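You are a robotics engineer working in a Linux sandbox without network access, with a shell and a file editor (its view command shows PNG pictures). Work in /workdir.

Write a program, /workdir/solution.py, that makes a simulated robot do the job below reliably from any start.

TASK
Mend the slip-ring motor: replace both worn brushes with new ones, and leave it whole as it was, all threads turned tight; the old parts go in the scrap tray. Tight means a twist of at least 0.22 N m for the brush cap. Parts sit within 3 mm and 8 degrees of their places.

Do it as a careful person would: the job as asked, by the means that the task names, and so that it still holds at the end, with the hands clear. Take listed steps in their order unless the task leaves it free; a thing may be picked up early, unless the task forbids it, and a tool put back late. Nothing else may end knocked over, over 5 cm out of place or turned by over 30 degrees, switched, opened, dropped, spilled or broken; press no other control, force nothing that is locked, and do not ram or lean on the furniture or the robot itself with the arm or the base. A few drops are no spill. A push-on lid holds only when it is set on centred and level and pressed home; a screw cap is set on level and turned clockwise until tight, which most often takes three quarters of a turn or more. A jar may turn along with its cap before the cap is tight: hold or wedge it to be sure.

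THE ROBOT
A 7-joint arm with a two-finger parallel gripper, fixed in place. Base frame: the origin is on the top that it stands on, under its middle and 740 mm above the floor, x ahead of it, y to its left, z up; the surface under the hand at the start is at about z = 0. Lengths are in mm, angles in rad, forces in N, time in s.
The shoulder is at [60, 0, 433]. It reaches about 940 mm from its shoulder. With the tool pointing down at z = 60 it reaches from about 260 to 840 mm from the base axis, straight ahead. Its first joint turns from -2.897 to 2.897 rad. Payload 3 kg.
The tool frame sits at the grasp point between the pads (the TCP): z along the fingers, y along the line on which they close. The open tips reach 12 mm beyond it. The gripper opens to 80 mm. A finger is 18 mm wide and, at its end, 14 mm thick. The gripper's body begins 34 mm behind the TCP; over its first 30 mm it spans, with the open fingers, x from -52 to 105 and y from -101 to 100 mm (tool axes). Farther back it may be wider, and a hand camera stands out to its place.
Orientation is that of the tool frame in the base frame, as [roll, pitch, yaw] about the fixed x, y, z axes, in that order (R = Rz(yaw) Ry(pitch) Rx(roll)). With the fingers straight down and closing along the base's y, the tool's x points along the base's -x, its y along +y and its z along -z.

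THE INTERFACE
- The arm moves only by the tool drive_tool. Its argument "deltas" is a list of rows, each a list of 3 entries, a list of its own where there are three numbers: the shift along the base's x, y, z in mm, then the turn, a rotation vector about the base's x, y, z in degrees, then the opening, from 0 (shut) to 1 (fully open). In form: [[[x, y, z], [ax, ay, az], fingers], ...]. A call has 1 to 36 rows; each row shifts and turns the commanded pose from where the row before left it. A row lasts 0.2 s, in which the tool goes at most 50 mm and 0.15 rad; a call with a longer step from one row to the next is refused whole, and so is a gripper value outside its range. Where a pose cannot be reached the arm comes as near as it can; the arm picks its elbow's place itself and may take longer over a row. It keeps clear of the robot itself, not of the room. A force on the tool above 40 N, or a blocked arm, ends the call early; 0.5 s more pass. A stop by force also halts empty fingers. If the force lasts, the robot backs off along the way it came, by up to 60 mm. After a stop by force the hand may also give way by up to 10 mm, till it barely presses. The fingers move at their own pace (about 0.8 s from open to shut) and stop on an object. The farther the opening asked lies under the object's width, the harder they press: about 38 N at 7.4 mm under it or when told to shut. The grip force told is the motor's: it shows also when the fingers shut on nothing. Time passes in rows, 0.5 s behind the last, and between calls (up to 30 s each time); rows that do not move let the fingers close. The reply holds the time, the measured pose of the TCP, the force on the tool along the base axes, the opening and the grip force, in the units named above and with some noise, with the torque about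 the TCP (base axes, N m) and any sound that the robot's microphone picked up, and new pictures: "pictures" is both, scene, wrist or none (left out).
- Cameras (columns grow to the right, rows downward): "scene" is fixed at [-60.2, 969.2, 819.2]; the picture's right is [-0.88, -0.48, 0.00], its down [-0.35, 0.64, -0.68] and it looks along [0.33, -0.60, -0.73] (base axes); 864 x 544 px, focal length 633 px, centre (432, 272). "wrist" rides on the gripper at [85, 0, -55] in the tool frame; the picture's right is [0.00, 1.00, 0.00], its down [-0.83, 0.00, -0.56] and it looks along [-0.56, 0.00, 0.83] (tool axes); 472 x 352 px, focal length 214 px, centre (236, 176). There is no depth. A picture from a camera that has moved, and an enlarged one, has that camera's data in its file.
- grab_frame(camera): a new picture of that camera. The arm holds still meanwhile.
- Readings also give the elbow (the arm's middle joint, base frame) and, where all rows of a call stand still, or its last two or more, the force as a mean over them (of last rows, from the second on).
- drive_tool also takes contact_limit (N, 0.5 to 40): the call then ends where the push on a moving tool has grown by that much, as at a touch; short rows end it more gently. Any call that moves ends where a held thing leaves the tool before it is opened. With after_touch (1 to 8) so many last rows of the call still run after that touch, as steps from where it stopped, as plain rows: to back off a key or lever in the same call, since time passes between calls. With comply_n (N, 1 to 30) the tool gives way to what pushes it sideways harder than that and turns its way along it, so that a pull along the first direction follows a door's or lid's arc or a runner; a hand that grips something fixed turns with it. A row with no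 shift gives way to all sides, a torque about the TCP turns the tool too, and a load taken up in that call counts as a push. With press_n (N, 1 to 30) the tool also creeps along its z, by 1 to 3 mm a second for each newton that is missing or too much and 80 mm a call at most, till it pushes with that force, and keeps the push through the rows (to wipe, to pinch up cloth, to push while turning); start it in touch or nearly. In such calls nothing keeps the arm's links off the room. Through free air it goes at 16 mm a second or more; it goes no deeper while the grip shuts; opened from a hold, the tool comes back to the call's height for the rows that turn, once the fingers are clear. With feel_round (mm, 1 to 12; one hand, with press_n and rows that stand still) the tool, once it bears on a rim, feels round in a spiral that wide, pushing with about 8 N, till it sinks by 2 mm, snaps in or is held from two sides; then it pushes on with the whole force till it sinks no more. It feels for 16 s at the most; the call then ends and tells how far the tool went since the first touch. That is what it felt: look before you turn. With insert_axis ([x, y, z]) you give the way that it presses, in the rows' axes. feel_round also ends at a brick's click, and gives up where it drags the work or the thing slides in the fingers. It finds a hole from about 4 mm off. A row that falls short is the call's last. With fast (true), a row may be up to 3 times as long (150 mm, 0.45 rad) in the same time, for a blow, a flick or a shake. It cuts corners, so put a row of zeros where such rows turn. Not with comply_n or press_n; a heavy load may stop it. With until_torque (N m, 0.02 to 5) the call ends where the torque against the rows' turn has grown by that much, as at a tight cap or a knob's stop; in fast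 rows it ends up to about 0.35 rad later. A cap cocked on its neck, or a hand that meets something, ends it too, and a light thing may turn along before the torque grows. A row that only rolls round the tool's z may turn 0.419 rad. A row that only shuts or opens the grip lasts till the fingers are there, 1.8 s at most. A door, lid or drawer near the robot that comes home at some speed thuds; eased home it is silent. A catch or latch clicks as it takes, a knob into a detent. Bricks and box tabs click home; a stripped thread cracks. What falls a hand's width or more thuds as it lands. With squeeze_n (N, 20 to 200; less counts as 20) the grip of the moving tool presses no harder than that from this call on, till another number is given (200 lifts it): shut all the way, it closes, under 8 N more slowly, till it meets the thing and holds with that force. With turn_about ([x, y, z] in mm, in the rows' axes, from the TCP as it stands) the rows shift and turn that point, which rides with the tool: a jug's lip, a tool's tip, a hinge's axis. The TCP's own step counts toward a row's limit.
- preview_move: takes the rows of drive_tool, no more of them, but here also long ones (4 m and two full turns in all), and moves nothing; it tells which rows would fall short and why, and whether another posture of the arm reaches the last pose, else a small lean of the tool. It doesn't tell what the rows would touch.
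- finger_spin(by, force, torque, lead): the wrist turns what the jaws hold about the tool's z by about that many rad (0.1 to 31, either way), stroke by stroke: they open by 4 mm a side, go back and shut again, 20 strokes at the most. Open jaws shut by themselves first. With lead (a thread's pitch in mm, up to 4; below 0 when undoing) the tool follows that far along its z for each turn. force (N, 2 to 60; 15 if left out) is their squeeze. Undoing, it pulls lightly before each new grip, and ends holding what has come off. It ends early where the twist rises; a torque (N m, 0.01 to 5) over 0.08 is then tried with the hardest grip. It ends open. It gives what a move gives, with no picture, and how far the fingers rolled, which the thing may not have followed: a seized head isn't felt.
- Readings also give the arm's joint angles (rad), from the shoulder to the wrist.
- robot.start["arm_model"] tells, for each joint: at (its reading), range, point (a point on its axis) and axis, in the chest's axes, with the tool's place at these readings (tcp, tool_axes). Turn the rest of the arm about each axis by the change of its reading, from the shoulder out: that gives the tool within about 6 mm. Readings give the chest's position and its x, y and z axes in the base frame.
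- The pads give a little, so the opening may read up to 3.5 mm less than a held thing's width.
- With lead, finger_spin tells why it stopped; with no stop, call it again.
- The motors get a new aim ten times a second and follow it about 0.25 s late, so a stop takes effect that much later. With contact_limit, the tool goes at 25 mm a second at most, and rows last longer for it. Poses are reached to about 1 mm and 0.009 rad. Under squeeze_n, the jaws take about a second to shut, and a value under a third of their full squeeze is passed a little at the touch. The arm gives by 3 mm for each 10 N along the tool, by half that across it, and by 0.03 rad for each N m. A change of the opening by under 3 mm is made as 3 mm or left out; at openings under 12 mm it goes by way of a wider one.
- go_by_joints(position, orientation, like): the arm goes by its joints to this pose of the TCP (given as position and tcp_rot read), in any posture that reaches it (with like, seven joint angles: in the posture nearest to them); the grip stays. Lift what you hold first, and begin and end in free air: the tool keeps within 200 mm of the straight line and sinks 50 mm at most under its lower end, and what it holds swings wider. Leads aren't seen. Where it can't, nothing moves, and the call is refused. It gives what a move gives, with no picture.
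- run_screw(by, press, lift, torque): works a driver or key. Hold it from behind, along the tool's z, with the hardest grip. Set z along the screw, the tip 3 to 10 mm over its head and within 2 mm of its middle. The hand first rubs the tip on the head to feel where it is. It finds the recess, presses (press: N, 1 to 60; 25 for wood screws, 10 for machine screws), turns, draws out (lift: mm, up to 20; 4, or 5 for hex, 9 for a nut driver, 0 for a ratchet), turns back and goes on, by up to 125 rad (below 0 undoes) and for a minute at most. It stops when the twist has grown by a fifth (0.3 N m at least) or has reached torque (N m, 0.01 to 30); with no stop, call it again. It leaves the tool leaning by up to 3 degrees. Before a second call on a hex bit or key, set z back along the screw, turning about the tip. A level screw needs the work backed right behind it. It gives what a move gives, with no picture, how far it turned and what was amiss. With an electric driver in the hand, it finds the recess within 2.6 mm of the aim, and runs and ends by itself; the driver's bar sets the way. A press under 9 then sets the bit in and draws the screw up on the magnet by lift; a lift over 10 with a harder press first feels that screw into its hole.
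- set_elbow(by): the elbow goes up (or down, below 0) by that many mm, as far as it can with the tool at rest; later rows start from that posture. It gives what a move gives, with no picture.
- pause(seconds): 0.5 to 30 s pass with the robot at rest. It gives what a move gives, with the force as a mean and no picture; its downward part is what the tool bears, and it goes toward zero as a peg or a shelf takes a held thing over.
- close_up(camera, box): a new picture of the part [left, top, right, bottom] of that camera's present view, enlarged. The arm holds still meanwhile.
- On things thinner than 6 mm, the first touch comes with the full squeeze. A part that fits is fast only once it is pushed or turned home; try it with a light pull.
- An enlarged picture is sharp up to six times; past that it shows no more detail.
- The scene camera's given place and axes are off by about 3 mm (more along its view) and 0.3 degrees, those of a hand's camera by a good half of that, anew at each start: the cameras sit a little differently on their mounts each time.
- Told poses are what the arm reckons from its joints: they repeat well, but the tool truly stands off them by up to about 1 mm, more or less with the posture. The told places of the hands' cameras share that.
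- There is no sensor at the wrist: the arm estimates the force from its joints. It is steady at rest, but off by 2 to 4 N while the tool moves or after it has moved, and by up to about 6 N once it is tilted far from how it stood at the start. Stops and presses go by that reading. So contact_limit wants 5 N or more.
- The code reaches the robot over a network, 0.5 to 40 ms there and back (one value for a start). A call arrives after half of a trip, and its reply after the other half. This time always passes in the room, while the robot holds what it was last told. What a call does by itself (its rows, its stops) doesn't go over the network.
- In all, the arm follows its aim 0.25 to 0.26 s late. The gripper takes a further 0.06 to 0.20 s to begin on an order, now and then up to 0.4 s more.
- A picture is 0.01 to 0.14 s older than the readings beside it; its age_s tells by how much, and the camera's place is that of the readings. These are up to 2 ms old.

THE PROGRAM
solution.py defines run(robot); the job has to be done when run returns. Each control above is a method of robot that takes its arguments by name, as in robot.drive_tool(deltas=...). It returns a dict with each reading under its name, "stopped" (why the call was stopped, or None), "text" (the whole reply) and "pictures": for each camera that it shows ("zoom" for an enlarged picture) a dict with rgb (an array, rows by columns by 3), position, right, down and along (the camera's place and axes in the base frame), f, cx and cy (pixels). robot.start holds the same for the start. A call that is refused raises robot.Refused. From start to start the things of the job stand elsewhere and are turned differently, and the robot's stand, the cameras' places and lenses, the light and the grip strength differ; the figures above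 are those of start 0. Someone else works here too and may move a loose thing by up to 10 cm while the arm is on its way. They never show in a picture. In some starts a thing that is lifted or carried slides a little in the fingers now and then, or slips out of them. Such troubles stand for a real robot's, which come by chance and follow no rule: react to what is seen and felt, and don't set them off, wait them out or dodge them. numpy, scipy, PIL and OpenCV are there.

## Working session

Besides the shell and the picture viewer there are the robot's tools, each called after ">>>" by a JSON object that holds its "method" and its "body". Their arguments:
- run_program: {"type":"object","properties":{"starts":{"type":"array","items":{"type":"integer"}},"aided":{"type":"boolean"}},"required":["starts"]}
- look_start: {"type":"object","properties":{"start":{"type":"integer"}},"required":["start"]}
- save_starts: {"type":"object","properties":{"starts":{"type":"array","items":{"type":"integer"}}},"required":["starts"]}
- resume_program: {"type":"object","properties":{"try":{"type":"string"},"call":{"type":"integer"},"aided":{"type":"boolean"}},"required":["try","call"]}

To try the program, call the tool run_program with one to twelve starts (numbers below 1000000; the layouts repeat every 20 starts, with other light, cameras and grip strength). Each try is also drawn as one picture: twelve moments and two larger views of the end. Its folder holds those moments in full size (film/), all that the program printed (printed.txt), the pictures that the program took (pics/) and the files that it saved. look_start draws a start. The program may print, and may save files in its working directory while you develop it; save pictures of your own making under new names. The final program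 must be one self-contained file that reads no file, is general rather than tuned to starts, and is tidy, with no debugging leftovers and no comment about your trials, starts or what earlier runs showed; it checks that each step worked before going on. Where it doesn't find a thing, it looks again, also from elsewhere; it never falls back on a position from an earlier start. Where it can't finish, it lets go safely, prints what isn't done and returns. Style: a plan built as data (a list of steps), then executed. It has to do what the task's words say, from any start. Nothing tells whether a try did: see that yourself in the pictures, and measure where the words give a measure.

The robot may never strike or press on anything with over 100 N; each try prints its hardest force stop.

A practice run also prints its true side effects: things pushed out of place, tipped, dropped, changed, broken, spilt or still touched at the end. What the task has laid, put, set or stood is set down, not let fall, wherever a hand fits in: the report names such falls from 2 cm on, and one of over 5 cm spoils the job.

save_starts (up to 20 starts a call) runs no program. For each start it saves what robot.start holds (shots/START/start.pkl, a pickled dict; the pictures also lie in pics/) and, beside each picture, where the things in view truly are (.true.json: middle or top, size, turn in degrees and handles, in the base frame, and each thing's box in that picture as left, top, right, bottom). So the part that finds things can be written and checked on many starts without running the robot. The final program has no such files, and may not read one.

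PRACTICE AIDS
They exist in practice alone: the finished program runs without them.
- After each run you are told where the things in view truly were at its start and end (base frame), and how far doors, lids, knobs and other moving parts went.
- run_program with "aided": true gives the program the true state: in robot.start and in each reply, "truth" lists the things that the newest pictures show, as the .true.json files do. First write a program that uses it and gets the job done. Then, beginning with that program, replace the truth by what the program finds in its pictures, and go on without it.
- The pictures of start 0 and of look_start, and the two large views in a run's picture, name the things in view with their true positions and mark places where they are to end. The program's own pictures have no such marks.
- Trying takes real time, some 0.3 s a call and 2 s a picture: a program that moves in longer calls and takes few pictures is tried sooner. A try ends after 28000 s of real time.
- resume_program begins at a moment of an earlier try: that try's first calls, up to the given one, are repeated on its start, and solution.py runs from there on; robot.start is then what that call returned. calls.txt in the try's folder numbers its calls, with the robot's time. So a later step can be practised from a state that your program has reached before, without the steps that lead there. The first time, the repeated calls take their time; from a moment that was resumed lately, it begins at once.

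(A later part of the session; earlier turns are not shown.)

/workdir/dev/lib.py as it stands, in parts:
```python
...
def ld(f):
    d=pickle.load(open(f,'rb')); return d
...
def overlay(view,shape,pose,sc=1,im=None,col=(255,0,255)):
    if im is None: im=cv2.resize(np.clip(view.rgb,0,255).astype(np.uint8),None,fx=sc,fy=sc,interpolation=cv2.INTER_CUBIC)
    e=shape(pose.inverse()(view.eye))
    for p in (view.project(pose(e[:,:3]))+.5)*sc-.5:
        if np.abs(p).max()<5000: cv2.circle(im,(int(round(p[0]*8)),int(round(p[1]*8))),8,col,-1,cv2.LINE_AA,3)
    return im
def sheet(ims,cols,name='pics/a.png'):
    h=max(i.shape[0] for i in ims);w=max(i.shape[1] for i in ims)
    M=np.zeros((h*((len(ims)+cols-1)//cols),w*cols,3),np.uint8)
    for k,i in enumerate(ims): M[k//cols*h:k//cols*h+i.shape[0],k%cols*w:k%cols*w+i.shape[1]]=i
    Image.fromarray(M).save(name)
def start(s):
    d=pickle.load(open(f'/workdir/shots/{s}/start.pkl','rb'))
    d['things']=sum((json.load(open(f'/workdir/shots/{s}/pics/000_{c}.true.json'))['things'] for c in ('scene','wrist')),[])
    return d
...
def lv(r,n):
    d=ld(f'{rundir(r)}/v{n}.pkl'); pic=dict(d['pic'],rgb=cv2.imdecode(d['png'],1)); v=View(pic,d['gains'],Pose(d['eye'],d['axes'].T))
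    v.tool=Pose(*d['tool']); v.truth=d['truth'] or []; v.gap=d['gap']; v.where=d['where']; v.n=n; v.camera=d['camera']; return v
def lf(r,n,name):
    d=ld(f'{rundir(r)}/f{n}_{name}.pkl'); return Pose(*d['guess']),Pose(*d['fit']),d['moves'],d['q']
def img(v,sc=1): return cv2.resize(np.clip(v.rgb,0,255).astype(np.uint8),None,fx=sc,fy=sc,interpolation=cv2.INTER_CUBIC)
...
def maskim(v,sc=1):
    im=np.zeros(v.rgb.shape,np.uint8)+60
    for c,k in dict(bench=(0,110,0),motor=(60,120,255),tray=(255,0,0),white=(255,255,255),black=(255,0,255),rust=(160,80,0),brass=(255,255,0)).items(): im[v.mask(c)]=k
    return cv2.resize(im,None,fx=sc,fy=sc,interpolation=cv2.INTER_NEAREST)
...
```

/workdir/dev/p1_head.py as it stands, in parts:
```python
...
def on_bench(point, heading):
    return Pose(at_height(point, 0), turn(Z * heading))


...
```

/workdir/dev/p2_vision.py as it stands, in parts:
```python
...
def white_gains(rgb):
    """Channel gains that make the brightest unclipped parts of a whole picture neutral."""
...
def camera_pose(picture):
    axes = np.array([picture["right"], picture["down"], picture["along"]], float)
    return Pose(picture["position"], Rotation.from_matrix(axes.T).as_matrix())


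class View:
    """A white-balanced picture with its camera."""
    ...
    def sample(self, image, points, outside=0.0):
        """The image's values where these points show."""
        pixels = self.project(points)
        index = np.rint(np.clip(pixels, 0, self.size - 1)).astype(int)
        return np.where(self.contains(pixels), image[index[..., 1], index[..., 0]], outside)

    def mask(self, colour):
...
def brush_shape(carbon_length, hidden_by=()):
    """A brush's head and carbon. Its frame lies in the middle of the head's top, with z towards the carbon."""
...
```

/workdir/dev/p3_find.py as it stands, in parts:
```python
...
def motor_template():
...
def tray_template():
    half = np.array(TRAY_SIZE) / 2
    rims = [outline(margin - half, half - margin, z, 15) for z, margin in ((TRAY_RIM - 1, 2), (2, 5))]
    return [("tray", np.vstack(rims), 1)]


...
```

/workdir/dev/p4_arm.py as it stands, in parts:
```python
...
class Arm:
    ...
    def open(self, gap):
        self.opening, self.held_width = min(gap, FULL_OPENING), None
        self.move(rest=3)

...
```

```bash
cd /workdir; cat > dev/lg.sh <<'E'
#!/bin/bash
# lg.sh run [pattern] [after]
f=$(ls -d /workdir/runs/$1* | head -1)/log.txt
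if [ -z "$2" ]; then sed 's/  */ /g' $f | grep "FIT\|TROUBLE\|SEARCH" | cut -c1-230
else grep -v "look grab\|close_up" $f | sed 's/  */ /g' | grep -A${3:-0} -E "$2" | cut -c1-${4:-200}; fi
E
chmod +x dev/lg.sh; dev/lg.sh 019_start2 | tail -12; echo; dev/lg.sh 019_start3; echo; dev/lg.sh 019_start4 "^#(9[0-9]|10[0-9]|11[0-9]) |FIT (brush|holder)_shape v(1[6-9]|2)"; dev/lg.sh 019_start5 | tail -5
```

```text
 FIT holder_shape v14 q0.89 p[360.06 380.21 129.83] h90.0 moved[ 0.34 0.54 -0.33] [0. 0. 0.09] | new brush [358.0, 390.0, 165.0] yaw -90.0 tilt 1 0.1s
 FIT brush_shape v15 q0.94 p[358.24 390.25 188.89] h-89.8 moved[-0.15 -0. 0.42] [-0.8 -0. -0. ] in tool [-0.16 -0.24 -4.19] [0.09 0.91 0.06] | new brush [359.0, 391.0, 166.0] yaw -90.0 tilt 1 0.0s
 FIT holder_shape v15 q0.90 p[359.74 380.23 129.81] h90.0 moved[-0.33 0.02 -0.02] [ 0. 0. -0.04] | new brush [359.0, 391.0, 166.0] yaw -90.0 tilt 1 0.1s
 SEARCH brass v5 s0.85 p[368.81 186.62] h-90.7 | new brush [370.0, 188.0, 27.0] yaw -90.0 tilt 0 0.1s
 SEARCH brass v16 s0.94 p[371.57 186.87] h-57.8 | new brush [370.0, 188.0, 27.0] yaw -90.0 tilt 0 0.1s
 FIT brush_shape v17 q0.86 p[369.84 187.96 49.86] h-89.9 moved[-1.73 1.08 -0.14] [0. 0. 0.24] | new brush [370.0, 188.0, 27.0] yaw -90.0 tilt 0 0.0s
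 FIT brush_shape v18 q0.84 p[358.39 369.97 188.61] h-90.1 moved[0.66 0. 0.35] [-0.08 -0. 0. ] in tool [ 0.04 0.11 -3.11] [ 0.21 -0.04 0.35] | new brush [359.0, 370.0, 166.0] yaw -90.0 tilt 1 0.0s
 FIT holder_shape v18 q0.59 p[359.79 379.87 130. ] h89.9 moved[ 0.05 -0.36 0.19] [ 0. 0. -0.02] | new brush [359.0, 370.0, 166.0] yaw -90.0 tilt 1 0.1s
 FIT holder_shape v19 q0.48 p[359.85 379.52 130.42] h90.0 moved[ 0.13 -0.16 0.42] [0. 0. 0.12] | new brush [360.0, 370.0, 125.0] yaw -90.0 tilt 0 0.1s
 SEARCH black v20 s0.93 p[116.06 593.01] h-86.5 | scrap tray [330.0, 711.0, 6.0] yaw -90.0 tilt None 0.1s
 FIT cap_shape v21 q0.15 p[113.31 593.14 36.86] h0.0 moved[-2.75 0.14 3.86] [0. 0. 0.] | scrap tray [330.0, 711.0, 6.0] yaw -90.0 tilt None 0.0s
TROUBLE screw_cap_on/see_cap/measure ('the cap is not seen clearly',)

 FIT finger_shape v1 q1.00 p[135.36 516.4 395.35] h-179.9 moved[ 0.66 2.2 -0.45] [0. 0. 0.] in tool [0. 0. 0.] [0. 0. 0.] 0.0s
 FIT finger_shape v2 q1.00 p[134.63 514.21 395.87] h-179.9 moved[-0.07 0.01 0.07] [0. 0. 0.] in tool [ 0.07 0.01 -0.07] [0. 0. 0.] | scrap tray [330.0, 660.0, 6.0] yaw -90.0 tilt None 0.1s
 SEARCH motor v4 s0.90 p[357. 331.5] h90.0 | brush cap [360.0, 330.0, 135.0] yaw -90.0 tilt 0 0.3s
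 SEARCH motor v5 s0.64 p[357.75 331.5 ] h115.5 | brush cap [360.0, 330.0, 135.0] yaw -90.0 tilt 0 0.2s
 SEARCH motor v6 s0.89 p[357. 331.] h90.0 | brush cap [360.0, 330.0, 135.0] yaw -90.0 tilt 0 0.2s
 SEARCH motor v7 s0.64 p[370.75 342.25] h107.6 | brush cap [360.0, 330.0, 135.0] yaw -90.0 tilt 0 0.2s
 SEARCH motor v8 s0.89 p[357. 331.] h90.0 | brush cap [360.0, 330.0, 135.0] yaw -90.0 tilt 0 0.3s
 SEARCH motor v9 s0.63 p[361. 340.25] h68.2 | brush cap [360.0, 330.0, 135.0] yaw -90.0 tilt 0 0.2s
TROUBLE survey ('the motor is not found',)

 FIT brush_shape v17 q0.82 p[270.28 238.25 49.94] h-89.9 moved[-1.19 0.14 -0.06] [ 0. 0. -0.08] | new brush [270.0, 238.0, 27.0] yaw -90.0 tilt 0 0.0s
--
#90 207.7 fit_brush/grip_brush/feel/shift p[270.2 238.1 78.2] h-89.8 l[ 0. -0.32] n11 e[ 0.29 -1.02 -0.83] F[-0.1, 0.3, -1.6] M-0.23 g15.1/40.3 q[ 0.95 -0.22 -0.26] 
#91 210.6 fit_brush/travel p[260.9 418.4 194.6] h-89.5 l[ 0.23 -0.43] n11 e[ 0.11 -1.28 -0.3 ] F[0.3, 0.5, -0.8] M-0.01 g15.1/41.3 q[ 0.51 0.56 -0.19] 
#92 211.9 fit_brush p[261.6 418.3 185.4] h-89.5 l[ 0.23 -0.43] n4 e[ 0.81 -1.38 -0.5 ] F[0.5, -0.4, -0.6] M0.16 g15.1/40.8 q[ 0.53 0.53 -0.17] 
 FIT brush_shape v18 q0.93 p[261.51 418.73 189.56] h-89.7 moved[ 0.35 -0. 0.81] [-2.36 -0.02 -0.02] in tool [-0.45 0.05 -4.16] [-0.32 2.36 0.16] | new brush [261.0, 419.0, 166.0] yaw -90.0 tilt 1 0.0s
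 FIT holder_shape v18 q0.50 p[260.1 429.99 130.57] h90.5 moved[-0.26 -0.14 0.33] [0. 0. 0.49] | new brush [260.0, 440.0, 125.0] yaw -90.0 tilt 0 0.1s
#94 213.1 fit_brush/align p[260.8 418.5 175.4] h-89.5 l[ 2.64 -0.18] n3 e[ 0.53 -1.21 -0. ] F[0.1, 0.8, -0.2] M0.05 g15.1/40.9 q[ 0.54 0.5 -0.15] 
#95 214.1 fit_brush/align/shift p[260.5 419.2 175.5] h-89.6 l[ 2.64 -0.19] n2 e[ 0.49 -1.11 0.1 ] F[0.4, 0.5, -0.1] M0.09 g15.1/41.3 q[ 0.54 0.5 -0.15] 
#96 215.4 fit_brush/feel/shift p[261. 418.5 170.2] h-89.6 l[ 2.64 -0.19] n12 e[ 0.99 -1.81 29.9 ] F[-0.2, 0.9, -1.5] M-0.05 g15.1/41.1 q[ 0.55 0.48 -0.14] stopped in row 4: the force on the tool chang
#97 216.9 fit_brush/travel p[261.1 418.2 194.2] h-89.6 l[ 2.64 -0.19] n5 e[ 0.83 -1.51 -0.2 ] F[0.5, -0.5, -0.5] M0.12 g15.1/41.4 q[ 0.48 0.58 -0.2 ] 
#98 218.2 fit_brush p[260.8 418.5 185.3] h-89.6 l[ 2.64 -0.19] n4 e[ 0.53 -1.21 -0.1 ] F[-0.3, 0.8, -1.2] M-0.02 g15.1/40.7 q[ 0.5 0.55 -0.17] 
 FIT brush_shape v19 q0.86 p[260.77 418.77 189.22] h-89.8 moved[ 0.04 0.01 -0.25] [1.88 0.01 0.01] in tool [-0.45 0.01 -3.91] [-0.32 0.48 0.16] | new brush [260.0, 419.0, 166.0] yaw -90.0 tilt 2 0.0s
 FIT holder_shape v19 q0.56 p[260.1 430.13 130.42] h90.2 moved[ 0. 0.14 -0.15] [ 0. 0. -0.3] | new brush [260.0, 440.0, 125.0] yaw -90.0 tilt 0 0.0s
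#100 219.5 fit_brush/align p[260.7 418.4 175. ] h-89.5 l[ 2.64 -0.18] n3 e[ 0.48 -1.45 -0.25] F[0.5, -0.2, -0.5] M0.11 g15.1/41.1 q[ 0.53 0.51 -0.14] 
#101 220.4 fit_brush/align/shift p[260.3 419.4 175.3] h-89.6 l[ 2.64 -0.19] n2 e[ 0.31 -1.19 -0.09] F[0.5, 0.0, -0.6] M0.06 g15.1/41.4 q[ 0.53 0.51 -0.14] 
#102 221.8 fit_brush/feel/shift p[260.3 419. 170.1] h-89.5 l[ 2.47 -0.18] n12 e[ 0.31 -1.59 29.76] F[-0.2, -0.2, -1.6] M-0.06 g15.1/40.9 q[ 0.55 0.49 -0.13] stopped in row 4: the force on the tool cha
#103 223.3 fit_brush/travel p[260.6 418.3 194.5] h-89.5 l[ 2.58 -0.18] n5 e[ 0.38 -1.55 0.25] F[0.5, 0.1, -1.0] M-0.06 g15.0/41.0 q[ 0.47 0.59 -0.2 ] 
#104 224.6 fit_brush p[260.9 418.2 185.6] h-89.5 l[ 2.58 -0.18] n4 e[ 0.68 -1.65 0.35] F[-0.9, 0.1, -0.8] M0.01 g15.0/40.9 q[ 0.49 0.56 -0.17] 
 FIT brush_shape v20 q0.90 p[261.22 418.47 189.7 ] h-89.6 moved[ 0.39 0.01 -0.08] [1.8 0.02 0.01] in tool [-0.45 -0.34 -4.08] [-0.32 0.55 0.16] | new brush [261.0, 419.0, 166.0] yaw -90.0 tilt 2 0.0s
 FIT holder_shape v20 q0.57 p[260.16 430.09 130.42] h90.5 moved[ 0.06 -0.03 0. ] [0. 0. 0.22] | new brush [260.0, 440.0, 125.0] yaw -90.0 tilt 0 0.0s
#106 225.6 fit_brush/align p[261.1 418.1 175.5] h-89.6 l[ 2.58 -0.19] n2 e[ 0.79 -1.72 0.25] F[0.5, -0.2, -1.1] M0.14 g15.0/41.0 q[ 0.52 0.52 -0.14] 
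#107 226.6 fit_brush/align/shift p[260.5 419.8 175.4] h-89.6 l[ 2.58 -0.19] n2 e[ 0.6 -0.94 0.3 ] F[0.4, -0.2, -1.8] M0.01 g15.0/41.8 q[ 0.53 0.52 -0.14] 
#108 227.7 fit_brush/feel/shift p[260.3 419.4 170.4] h-89.6 l[ 2.47 -0.19] n12 e[ 0.4 -1.34 30.45] F[0.1, -0.4, -0.2] M0.01 g15.0/40.8 q[ 0.54 0.5 -0.12] stopped in row 3: the force on the tool change
#109 229.2 fit_brush/travel p[261. 418.6 193.9] h-89.6 l[ 2.58 -0.19] n5 e[ 0.69 -1.22 -0.35] F[-0.1, 0.1, 0.1] M0.12 g15.0/40.6 q[ 0.46 0.59 -0.19] 
#110 230.6 fit_brush p[261.2 418.6 185.9] h-89.5 l[ 2.58 -0.18] n4 e[ 0.89 -1.22 0.65] F[-1.4, 0.2, -0.6] M0.08 g15.0/41.2 q[ 0.48 0.56 -0.17] 
 FIT brush_shape v21 q0.92 p[261.51 418.87 190.05] h-89.6 moved[ 0.37 0. -0.03] [1.69 0.01 0.01] in tool [-0.45 -0.32 -4.13] [-0.32 0.67 0.16] | new brush [261.0, 419.0, 167.0] yaw -90.0 tilt 2 0.0s
 FIT holder_shape v21 q0.56 p[260.26 430.28 130.23] h90.6 moved[ 0.1 0.19 -0.19] [0. 0. 0.12] | new brush [260.0, 440.0, 125.0] yaw -90.0 tilt 0 0.1s
#112 231.8 fit_brush/align p[261.3 418.7 175.6] h-89.6 l[ 2.58 -0.19] n3 e[ 0.86 -1.3 0.54] F[-0.5, 0.4, -0.1] M0.08 g15.0/40.2 q[ 0.51 0.53 -0.13] 
#113 232.7 fit_brush/align/shift p[260.9 419.5 175.4] h-89.6 l[ 2.58 -0.19] n2 e[ 0.93 -1.18 0.66] F[-0.3, 0.2, -0.8] M-0.06 g15.0/41.4 q[ 0.52 0.53 -0.13] 
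#114 233.7 fit_brush/align/shift p[261. 419.5 175.4] h-89.6 l[ 2.58 -0.19] n2 e[ 1.25 -1.37 0.87] F[-0.3, 0.3, -0.8] M-0.06 g15.0/40.8 q[ 0.52 0.53 -0.13] 
#115 234.6 fit_brush/align/shift p[259.8 419.7 175. ] h-89.6 l[ 2.58 -0.3 ] n2 e[ 0.33 -1.37 0.68] F[0.2, -0.3, -1.3] M-0.09 g15.0/40.7 q[ 0.52 0.52 -0.13] 
#116 235.5 fit_brush/align/shift p[260.8 420.4 174.7] h-89.6 l[ 2.58 -0.19] n2 e[ 0.94 -0.74 0.35] F[-0.5, 0.1, -1.6] M-0.09 g15.0/41.4 q[ 0.52 0.52 -0.13] 
#117 236.4 fit_brush/align/shift p[260.8 420.4 174.8] h-89.6 l[ 2.58 -0.19] n2 e[ 1.11 -0.4 0.23] F[-0.6, 0.1, -1.6] M-0.09 g15.0/40.9 q[ 0.52 0.52 -0.13] 
#118 237.8 fit_brush/feel/shift p[260.4 419.4 169.8] h-89.6 l[ 2.52 -0.19] n12 e[ 0.71 -1.4 29.97] F[-0.2, -0.2, 0.7] M-0.06 g15.0/41.0 q[ 0.53 0.51 -0.12] stopped in row 4: the force on the tool chan
 FIT holder_shape v17 q0.52 p[359.89 280.12 130.03] h90.9 moved[ 0.46 -0.31 0.52] [0. 0. 0.73] | new brush [360.0, 290.0, 125.0] yaw -90.0 tilt 0 0.0s
 FIT holder_shape v18 q0.57 p[359.7 279.68 130.02] h90.1 moved[-0.21 0.03 0.02] [0. 0. 0.12] | new brush [360.0, 270.0, 125.0] yaw -90.0 tilt 0 0.1s
 SEARCH black v19 s0.93 p[-59.05 509.88] h-39.6 | brush cap [160.0, 312.0, 17.0] yaw 56.0 tilt 0 0.1s
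 FIT cap_shape v20 q0.18 p[-53.48 524.76 36.93] h0.0 moved[ 5.57 14.88 3.93] [0. 0. 0.] | brush cap [160.0, 312.0, 17.0] yaw 56.0 tilt 0 0.0s
TROUBLE screw_cap_on/see_cap/measure ('the cap is not seen clearly',)
```

```bash
cd /workdir; cat > /tmp/a.py <<'E'
exec(open('dev/lib.py').read())
v=lv('019_start3',5); s=lv('019_start3',4)
a=lv('019_start2',20); b=lv('019_start4',18)
g,F,m,q=lf('019_start4',18,'brush_shape')
sheet([img(v,2),maskim(v,2),img(a,2),overlay(b,brush_shape(24),F,2)],2)
print(v.gains if hasattr(v,'gains') else '', ld('runs/019_start3/v5.pkl')['gains'])
P=np.array([[360,440,127],[360,400,120],[360,320,100.],[300,200,0]]); print(v.sample(v.red,P),v.sample(v.blue,P),v.sample(v.level,P))
E
python3 /tmp/a.py
```

```text
 [1.   0.99 1.01]
[-0.31 -0.19 -0.1  -0.57] [ 0.01  0.03 -0.09 -0.28] [41.63 68.56 25.6  49.24]
```

View /workdir/pics/a.png

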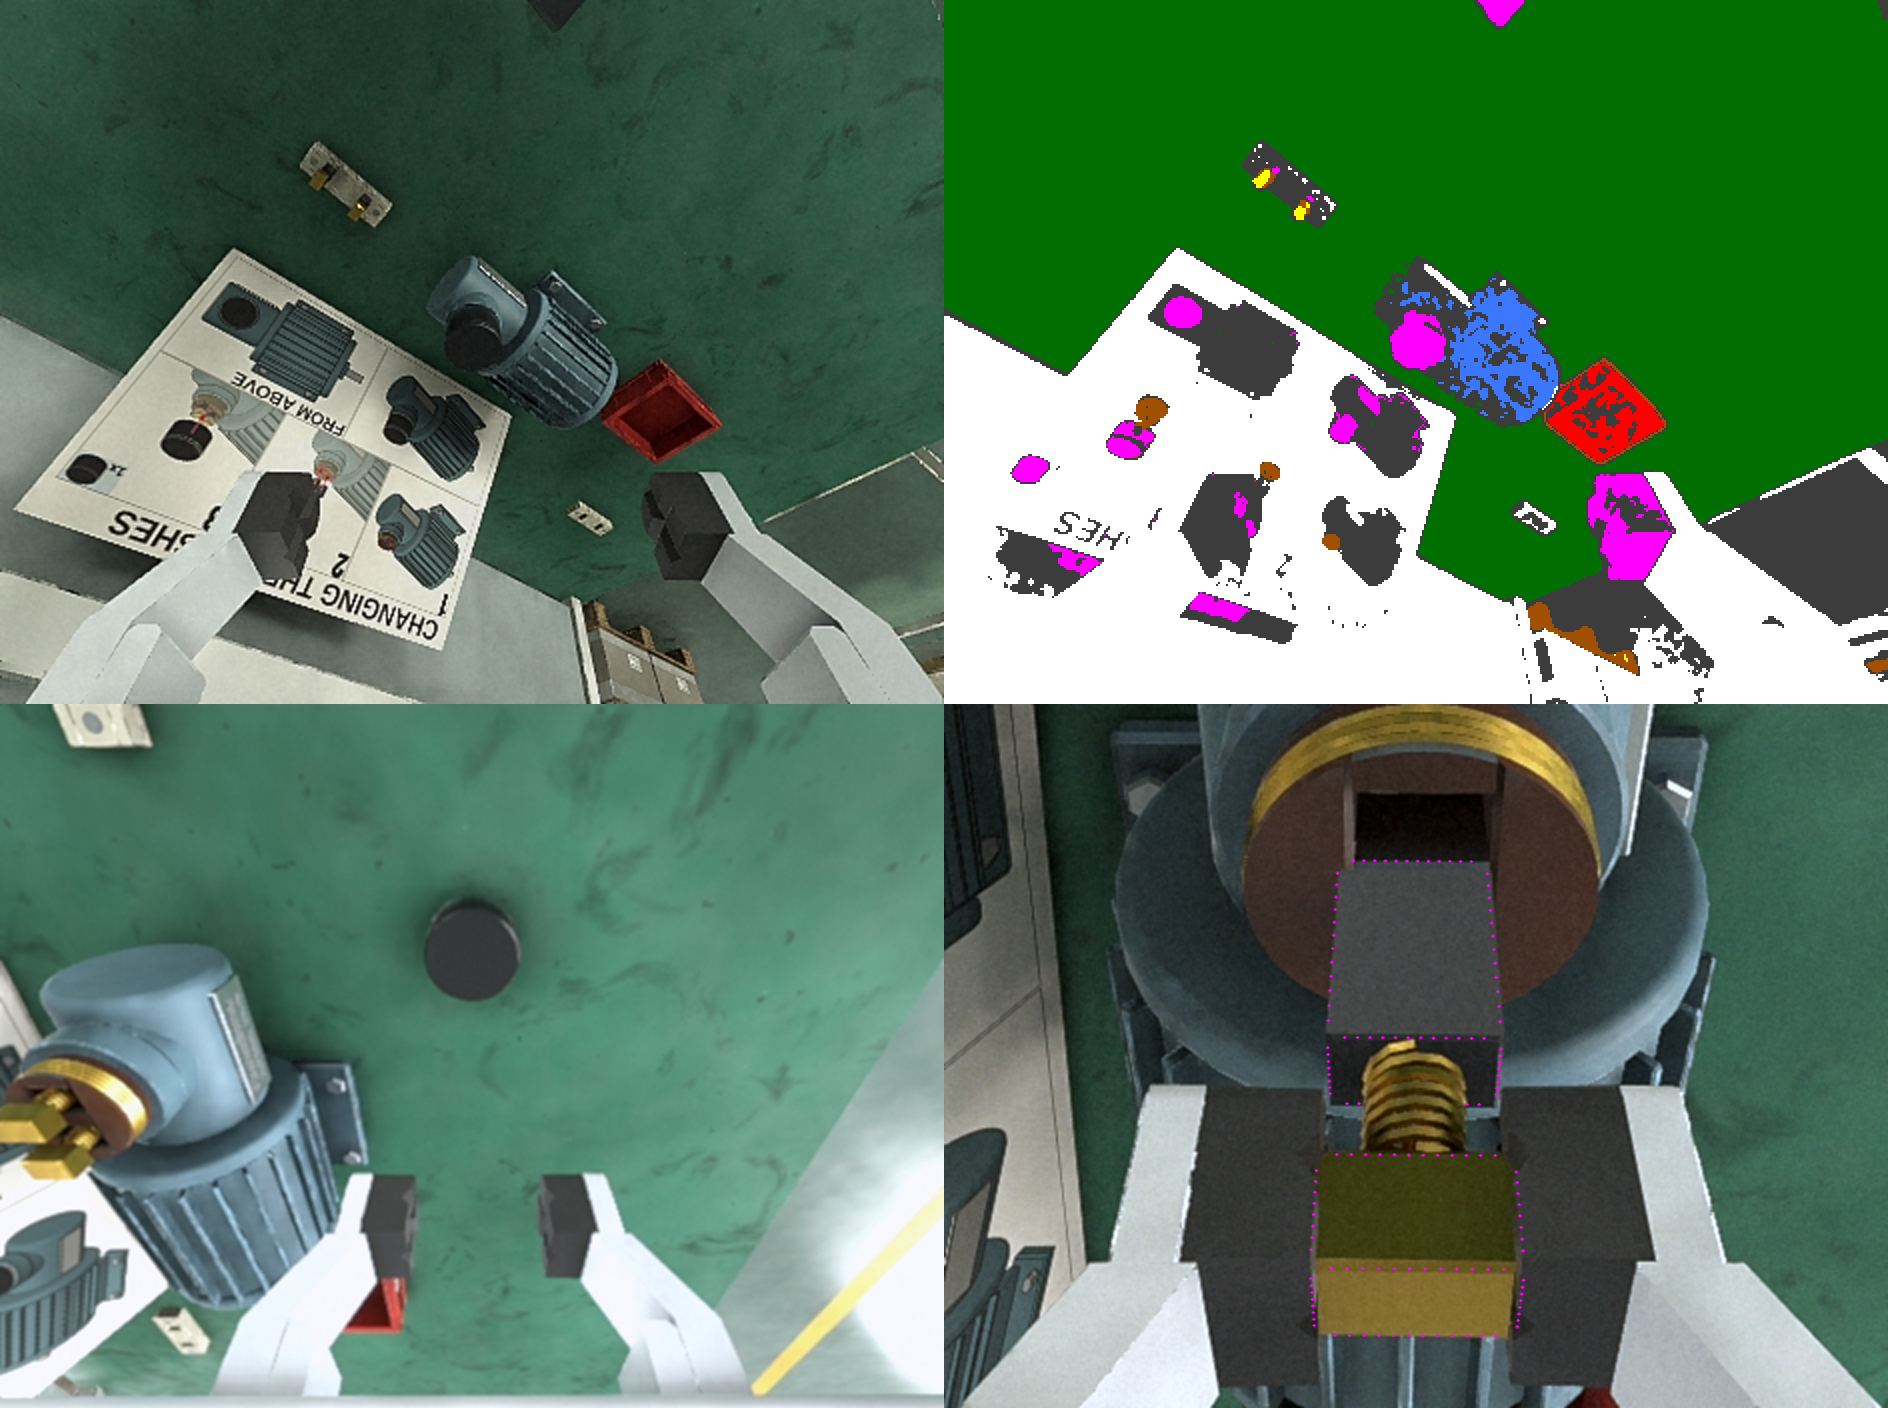

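```bash
cd /workdir; cat dev/t7.py; cat > /tmp/a.py <<'E'
exec(open('dev/lib.py').read())
T=motor_template(); TT=tray_template()
rows={'scene':[], 'wrist':[]}
for s in range(100):
    d=start(s)
    cap=[t for t in d['things'] if t['name']=='brush cap']; tray=[t for t in d['things'] if t['name']=='scrap tray']
    if not cap: continue
    M=on_bench(cap[0].get('centre',cap[0].get('top')),np.radians(cap[0]['yaw']+180))
    for c in rows:
        p=d['pictures'][c]; v=View(p,white_gains(p['rgb']),camera_pose(p))
        b=v.mask('bench')
        if b.mean()<0.03: continue
        def med(P):
            r,bl,l=v.sample(v.red,P,np.nan),v.sample(v.blue,P,np.nan),v.sample(v.level,P,np.nan)
            return [np.nanmedian(r),np.nanmedian(bl),np.nanmedian(l)] if np.isfinite(r).mean()>.8 else [np.nan]*3
        tp=[np.nan]*3
        if tray: tp=med(on_bench(tray[0].get('centre',tray[0].get('top')),np.radians(tray[0]['yaw']))(TT[0][1]))
        rows[c].append([np.median(v.red[b]),np.median(v.blue[b]),np.median(v.level[b]),*med(M(T[0][1])),*tp,*med(M(T[1][1]))])
for c in rows:
    A=np.array(rows[c]); print(c,len(A)); 
    print(np.nanpercentile(A,[2,10,50,90,98],axis=0))
    D=A[:,3:].reshape(len(A),-1,3).copy(); D[...,:2]-=A[:,None,:2]; D[...,2]/=A[:,None,2]
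    print(np.nanpercentile(D.reshape(len(A),-1),[2,10,50,90,98],axis=0))
v=lv('019_start3',5); b=v.mask('bench'); print(np.median(v.red[b]),np.median(v.blue[b]),np.median(v.level[b]))
E
python3 /tmp/a.py 2>&1 | grep -v Warn
```

```text
exec(open('/workdir/dev/lib.py').read())
import sys,time
def th(d,n): return next((t for t in d['things'] if t['name']==n),None)
for s in range(int(sys.argv[2]),int(sys.argv[3])):
    d=start(s); p=d['pictures'][sys.argv[1]]; t0=time.time()
    v=View(p,white_gains(p['rgb']),camera_pose(p))
    m=search(v,motor_template(),(0,0),900,20,2); cap=th(d,'brush cap') or dict(centre=[0,0,0],yaw=0); tr=th(d,'scrap tray') or dict(top=[0,0,0],yaw=0); lf=th(d,'leaflet') or dict(centre=[0,0,0],yaw=0)
    e=lambda P,c,y,per=360:f"{np.linalg.norm(P.p[:2]-np.array(c)[:2]):5.0f} {((np.degrees(P.heading)-y+per/2)%per-per/2):4.0f}"
    t=search(v,tray_template(),(0,0),900,20,2); l=search(v,leaflet_template(),m[0][1].p,500,25,2)
    L=l[0][1]; L=Pose(L([0,96,0]),L.R)
    print(s,f"motor {m[0][0]:.2f} {m[-1][0]:.2f}",e(m[0][1],cap['centre'],cap['yaw']+180),f"| tray {t[0][0]:.2f} {t[-1][0]:.2f}",e(t[0][1],tr['top'],tr['yaw'],180),f"| leaf {l[0][0]:.2f} {l[-1][0]:.2f}",e(L,lf['centre'],lf['yaw']),f"{time.time()-t0:.1f}s")
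scene 100
[[ -0.57  -0.24  49.75  -0.28   0.02  48.39   1.03  -0.21  40.7   -0.12  -0.05  29.9 ]
 [ -0.55  -0.22  60.05  -0.26   0.04  57.79   1.07  -0.18  50.17  -0.1   -0.03  35.29]
 [ -0.52  -0.19  73.58  -0.23   0.08  73.61   1.13  -0.14  64.32  -0.06  -0.    43.93]
 [ -0.49  -0.18  91.06  -0.21   0.09  89.55   1.21  -0.11  81.56  -0.03   0.02  57.49]
 [ -0.48  -0.17 101.61  -0.18   0.1   98.12   1.25  -0.1   89.14  -0.02   0.03  68.12]]
[[0.26 0.24 0.81 1.54 0.01 0.61 0.4  0.16 0.51]
 [0.27 0.25 0.83 1.58 0.02 0.7  0.43 0.18 0.53]
 [0.29 0.27 0.99 1.65 0.05 0.89 0.46 0.19 0.6 ]
 [0.31 0.28 1.14 1.75 0.08 1.06 0.49 0.2  0.71]
 [0.34 0.29 1.28 1.79 0.09 1.11 0.51 0.22 0.83]]
wrist 100
[[ -0.56  -0.25  54.5   -0.25  -0.    44.11   0.3   -0.24  37.12  -0.11  -0.09  30.8 ]
 [ -0.55  -0.22  56.94  -0.24   0.02  50.51   0.96  -0.18  45.19  -0.07  -0.04  34.24]
 [ -0.51  -0.19  69.54  -0.22   0.06  77.01   1.1   -0.14  67.82  -0.05  -0.01  41.87]
 [ -0.48  -0.17  88.2   -0.19   0.09  99.77   1.17  -0.1   74.91  -0.01   0.02  50.93]
 [ -0.45  -0.16  93.51  -0.18   0.1  106.24   1.25  -0.02  89.46   0.01   0.03  67.51]]
[[0.24 0.2  0.73 0.78 0.   0.56 0.39 0.15 0.49]
 [0.27 0.22 0.76 1.45 0.03 0.73 0.42 0.16 0.52]
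 [0.29 0.26 1.02 1.6  0.06 0.86 0.46 0.19 0.57]
 [0.31 0.27 1.27 1.69 0.09 0.97 0.49 0.2  0.66]
 [0.32 0.28 1.3  1.76 0.14 1.05 0.51 0.21 0.82]]
-0.5404379 -0.25336304 60.254414
```

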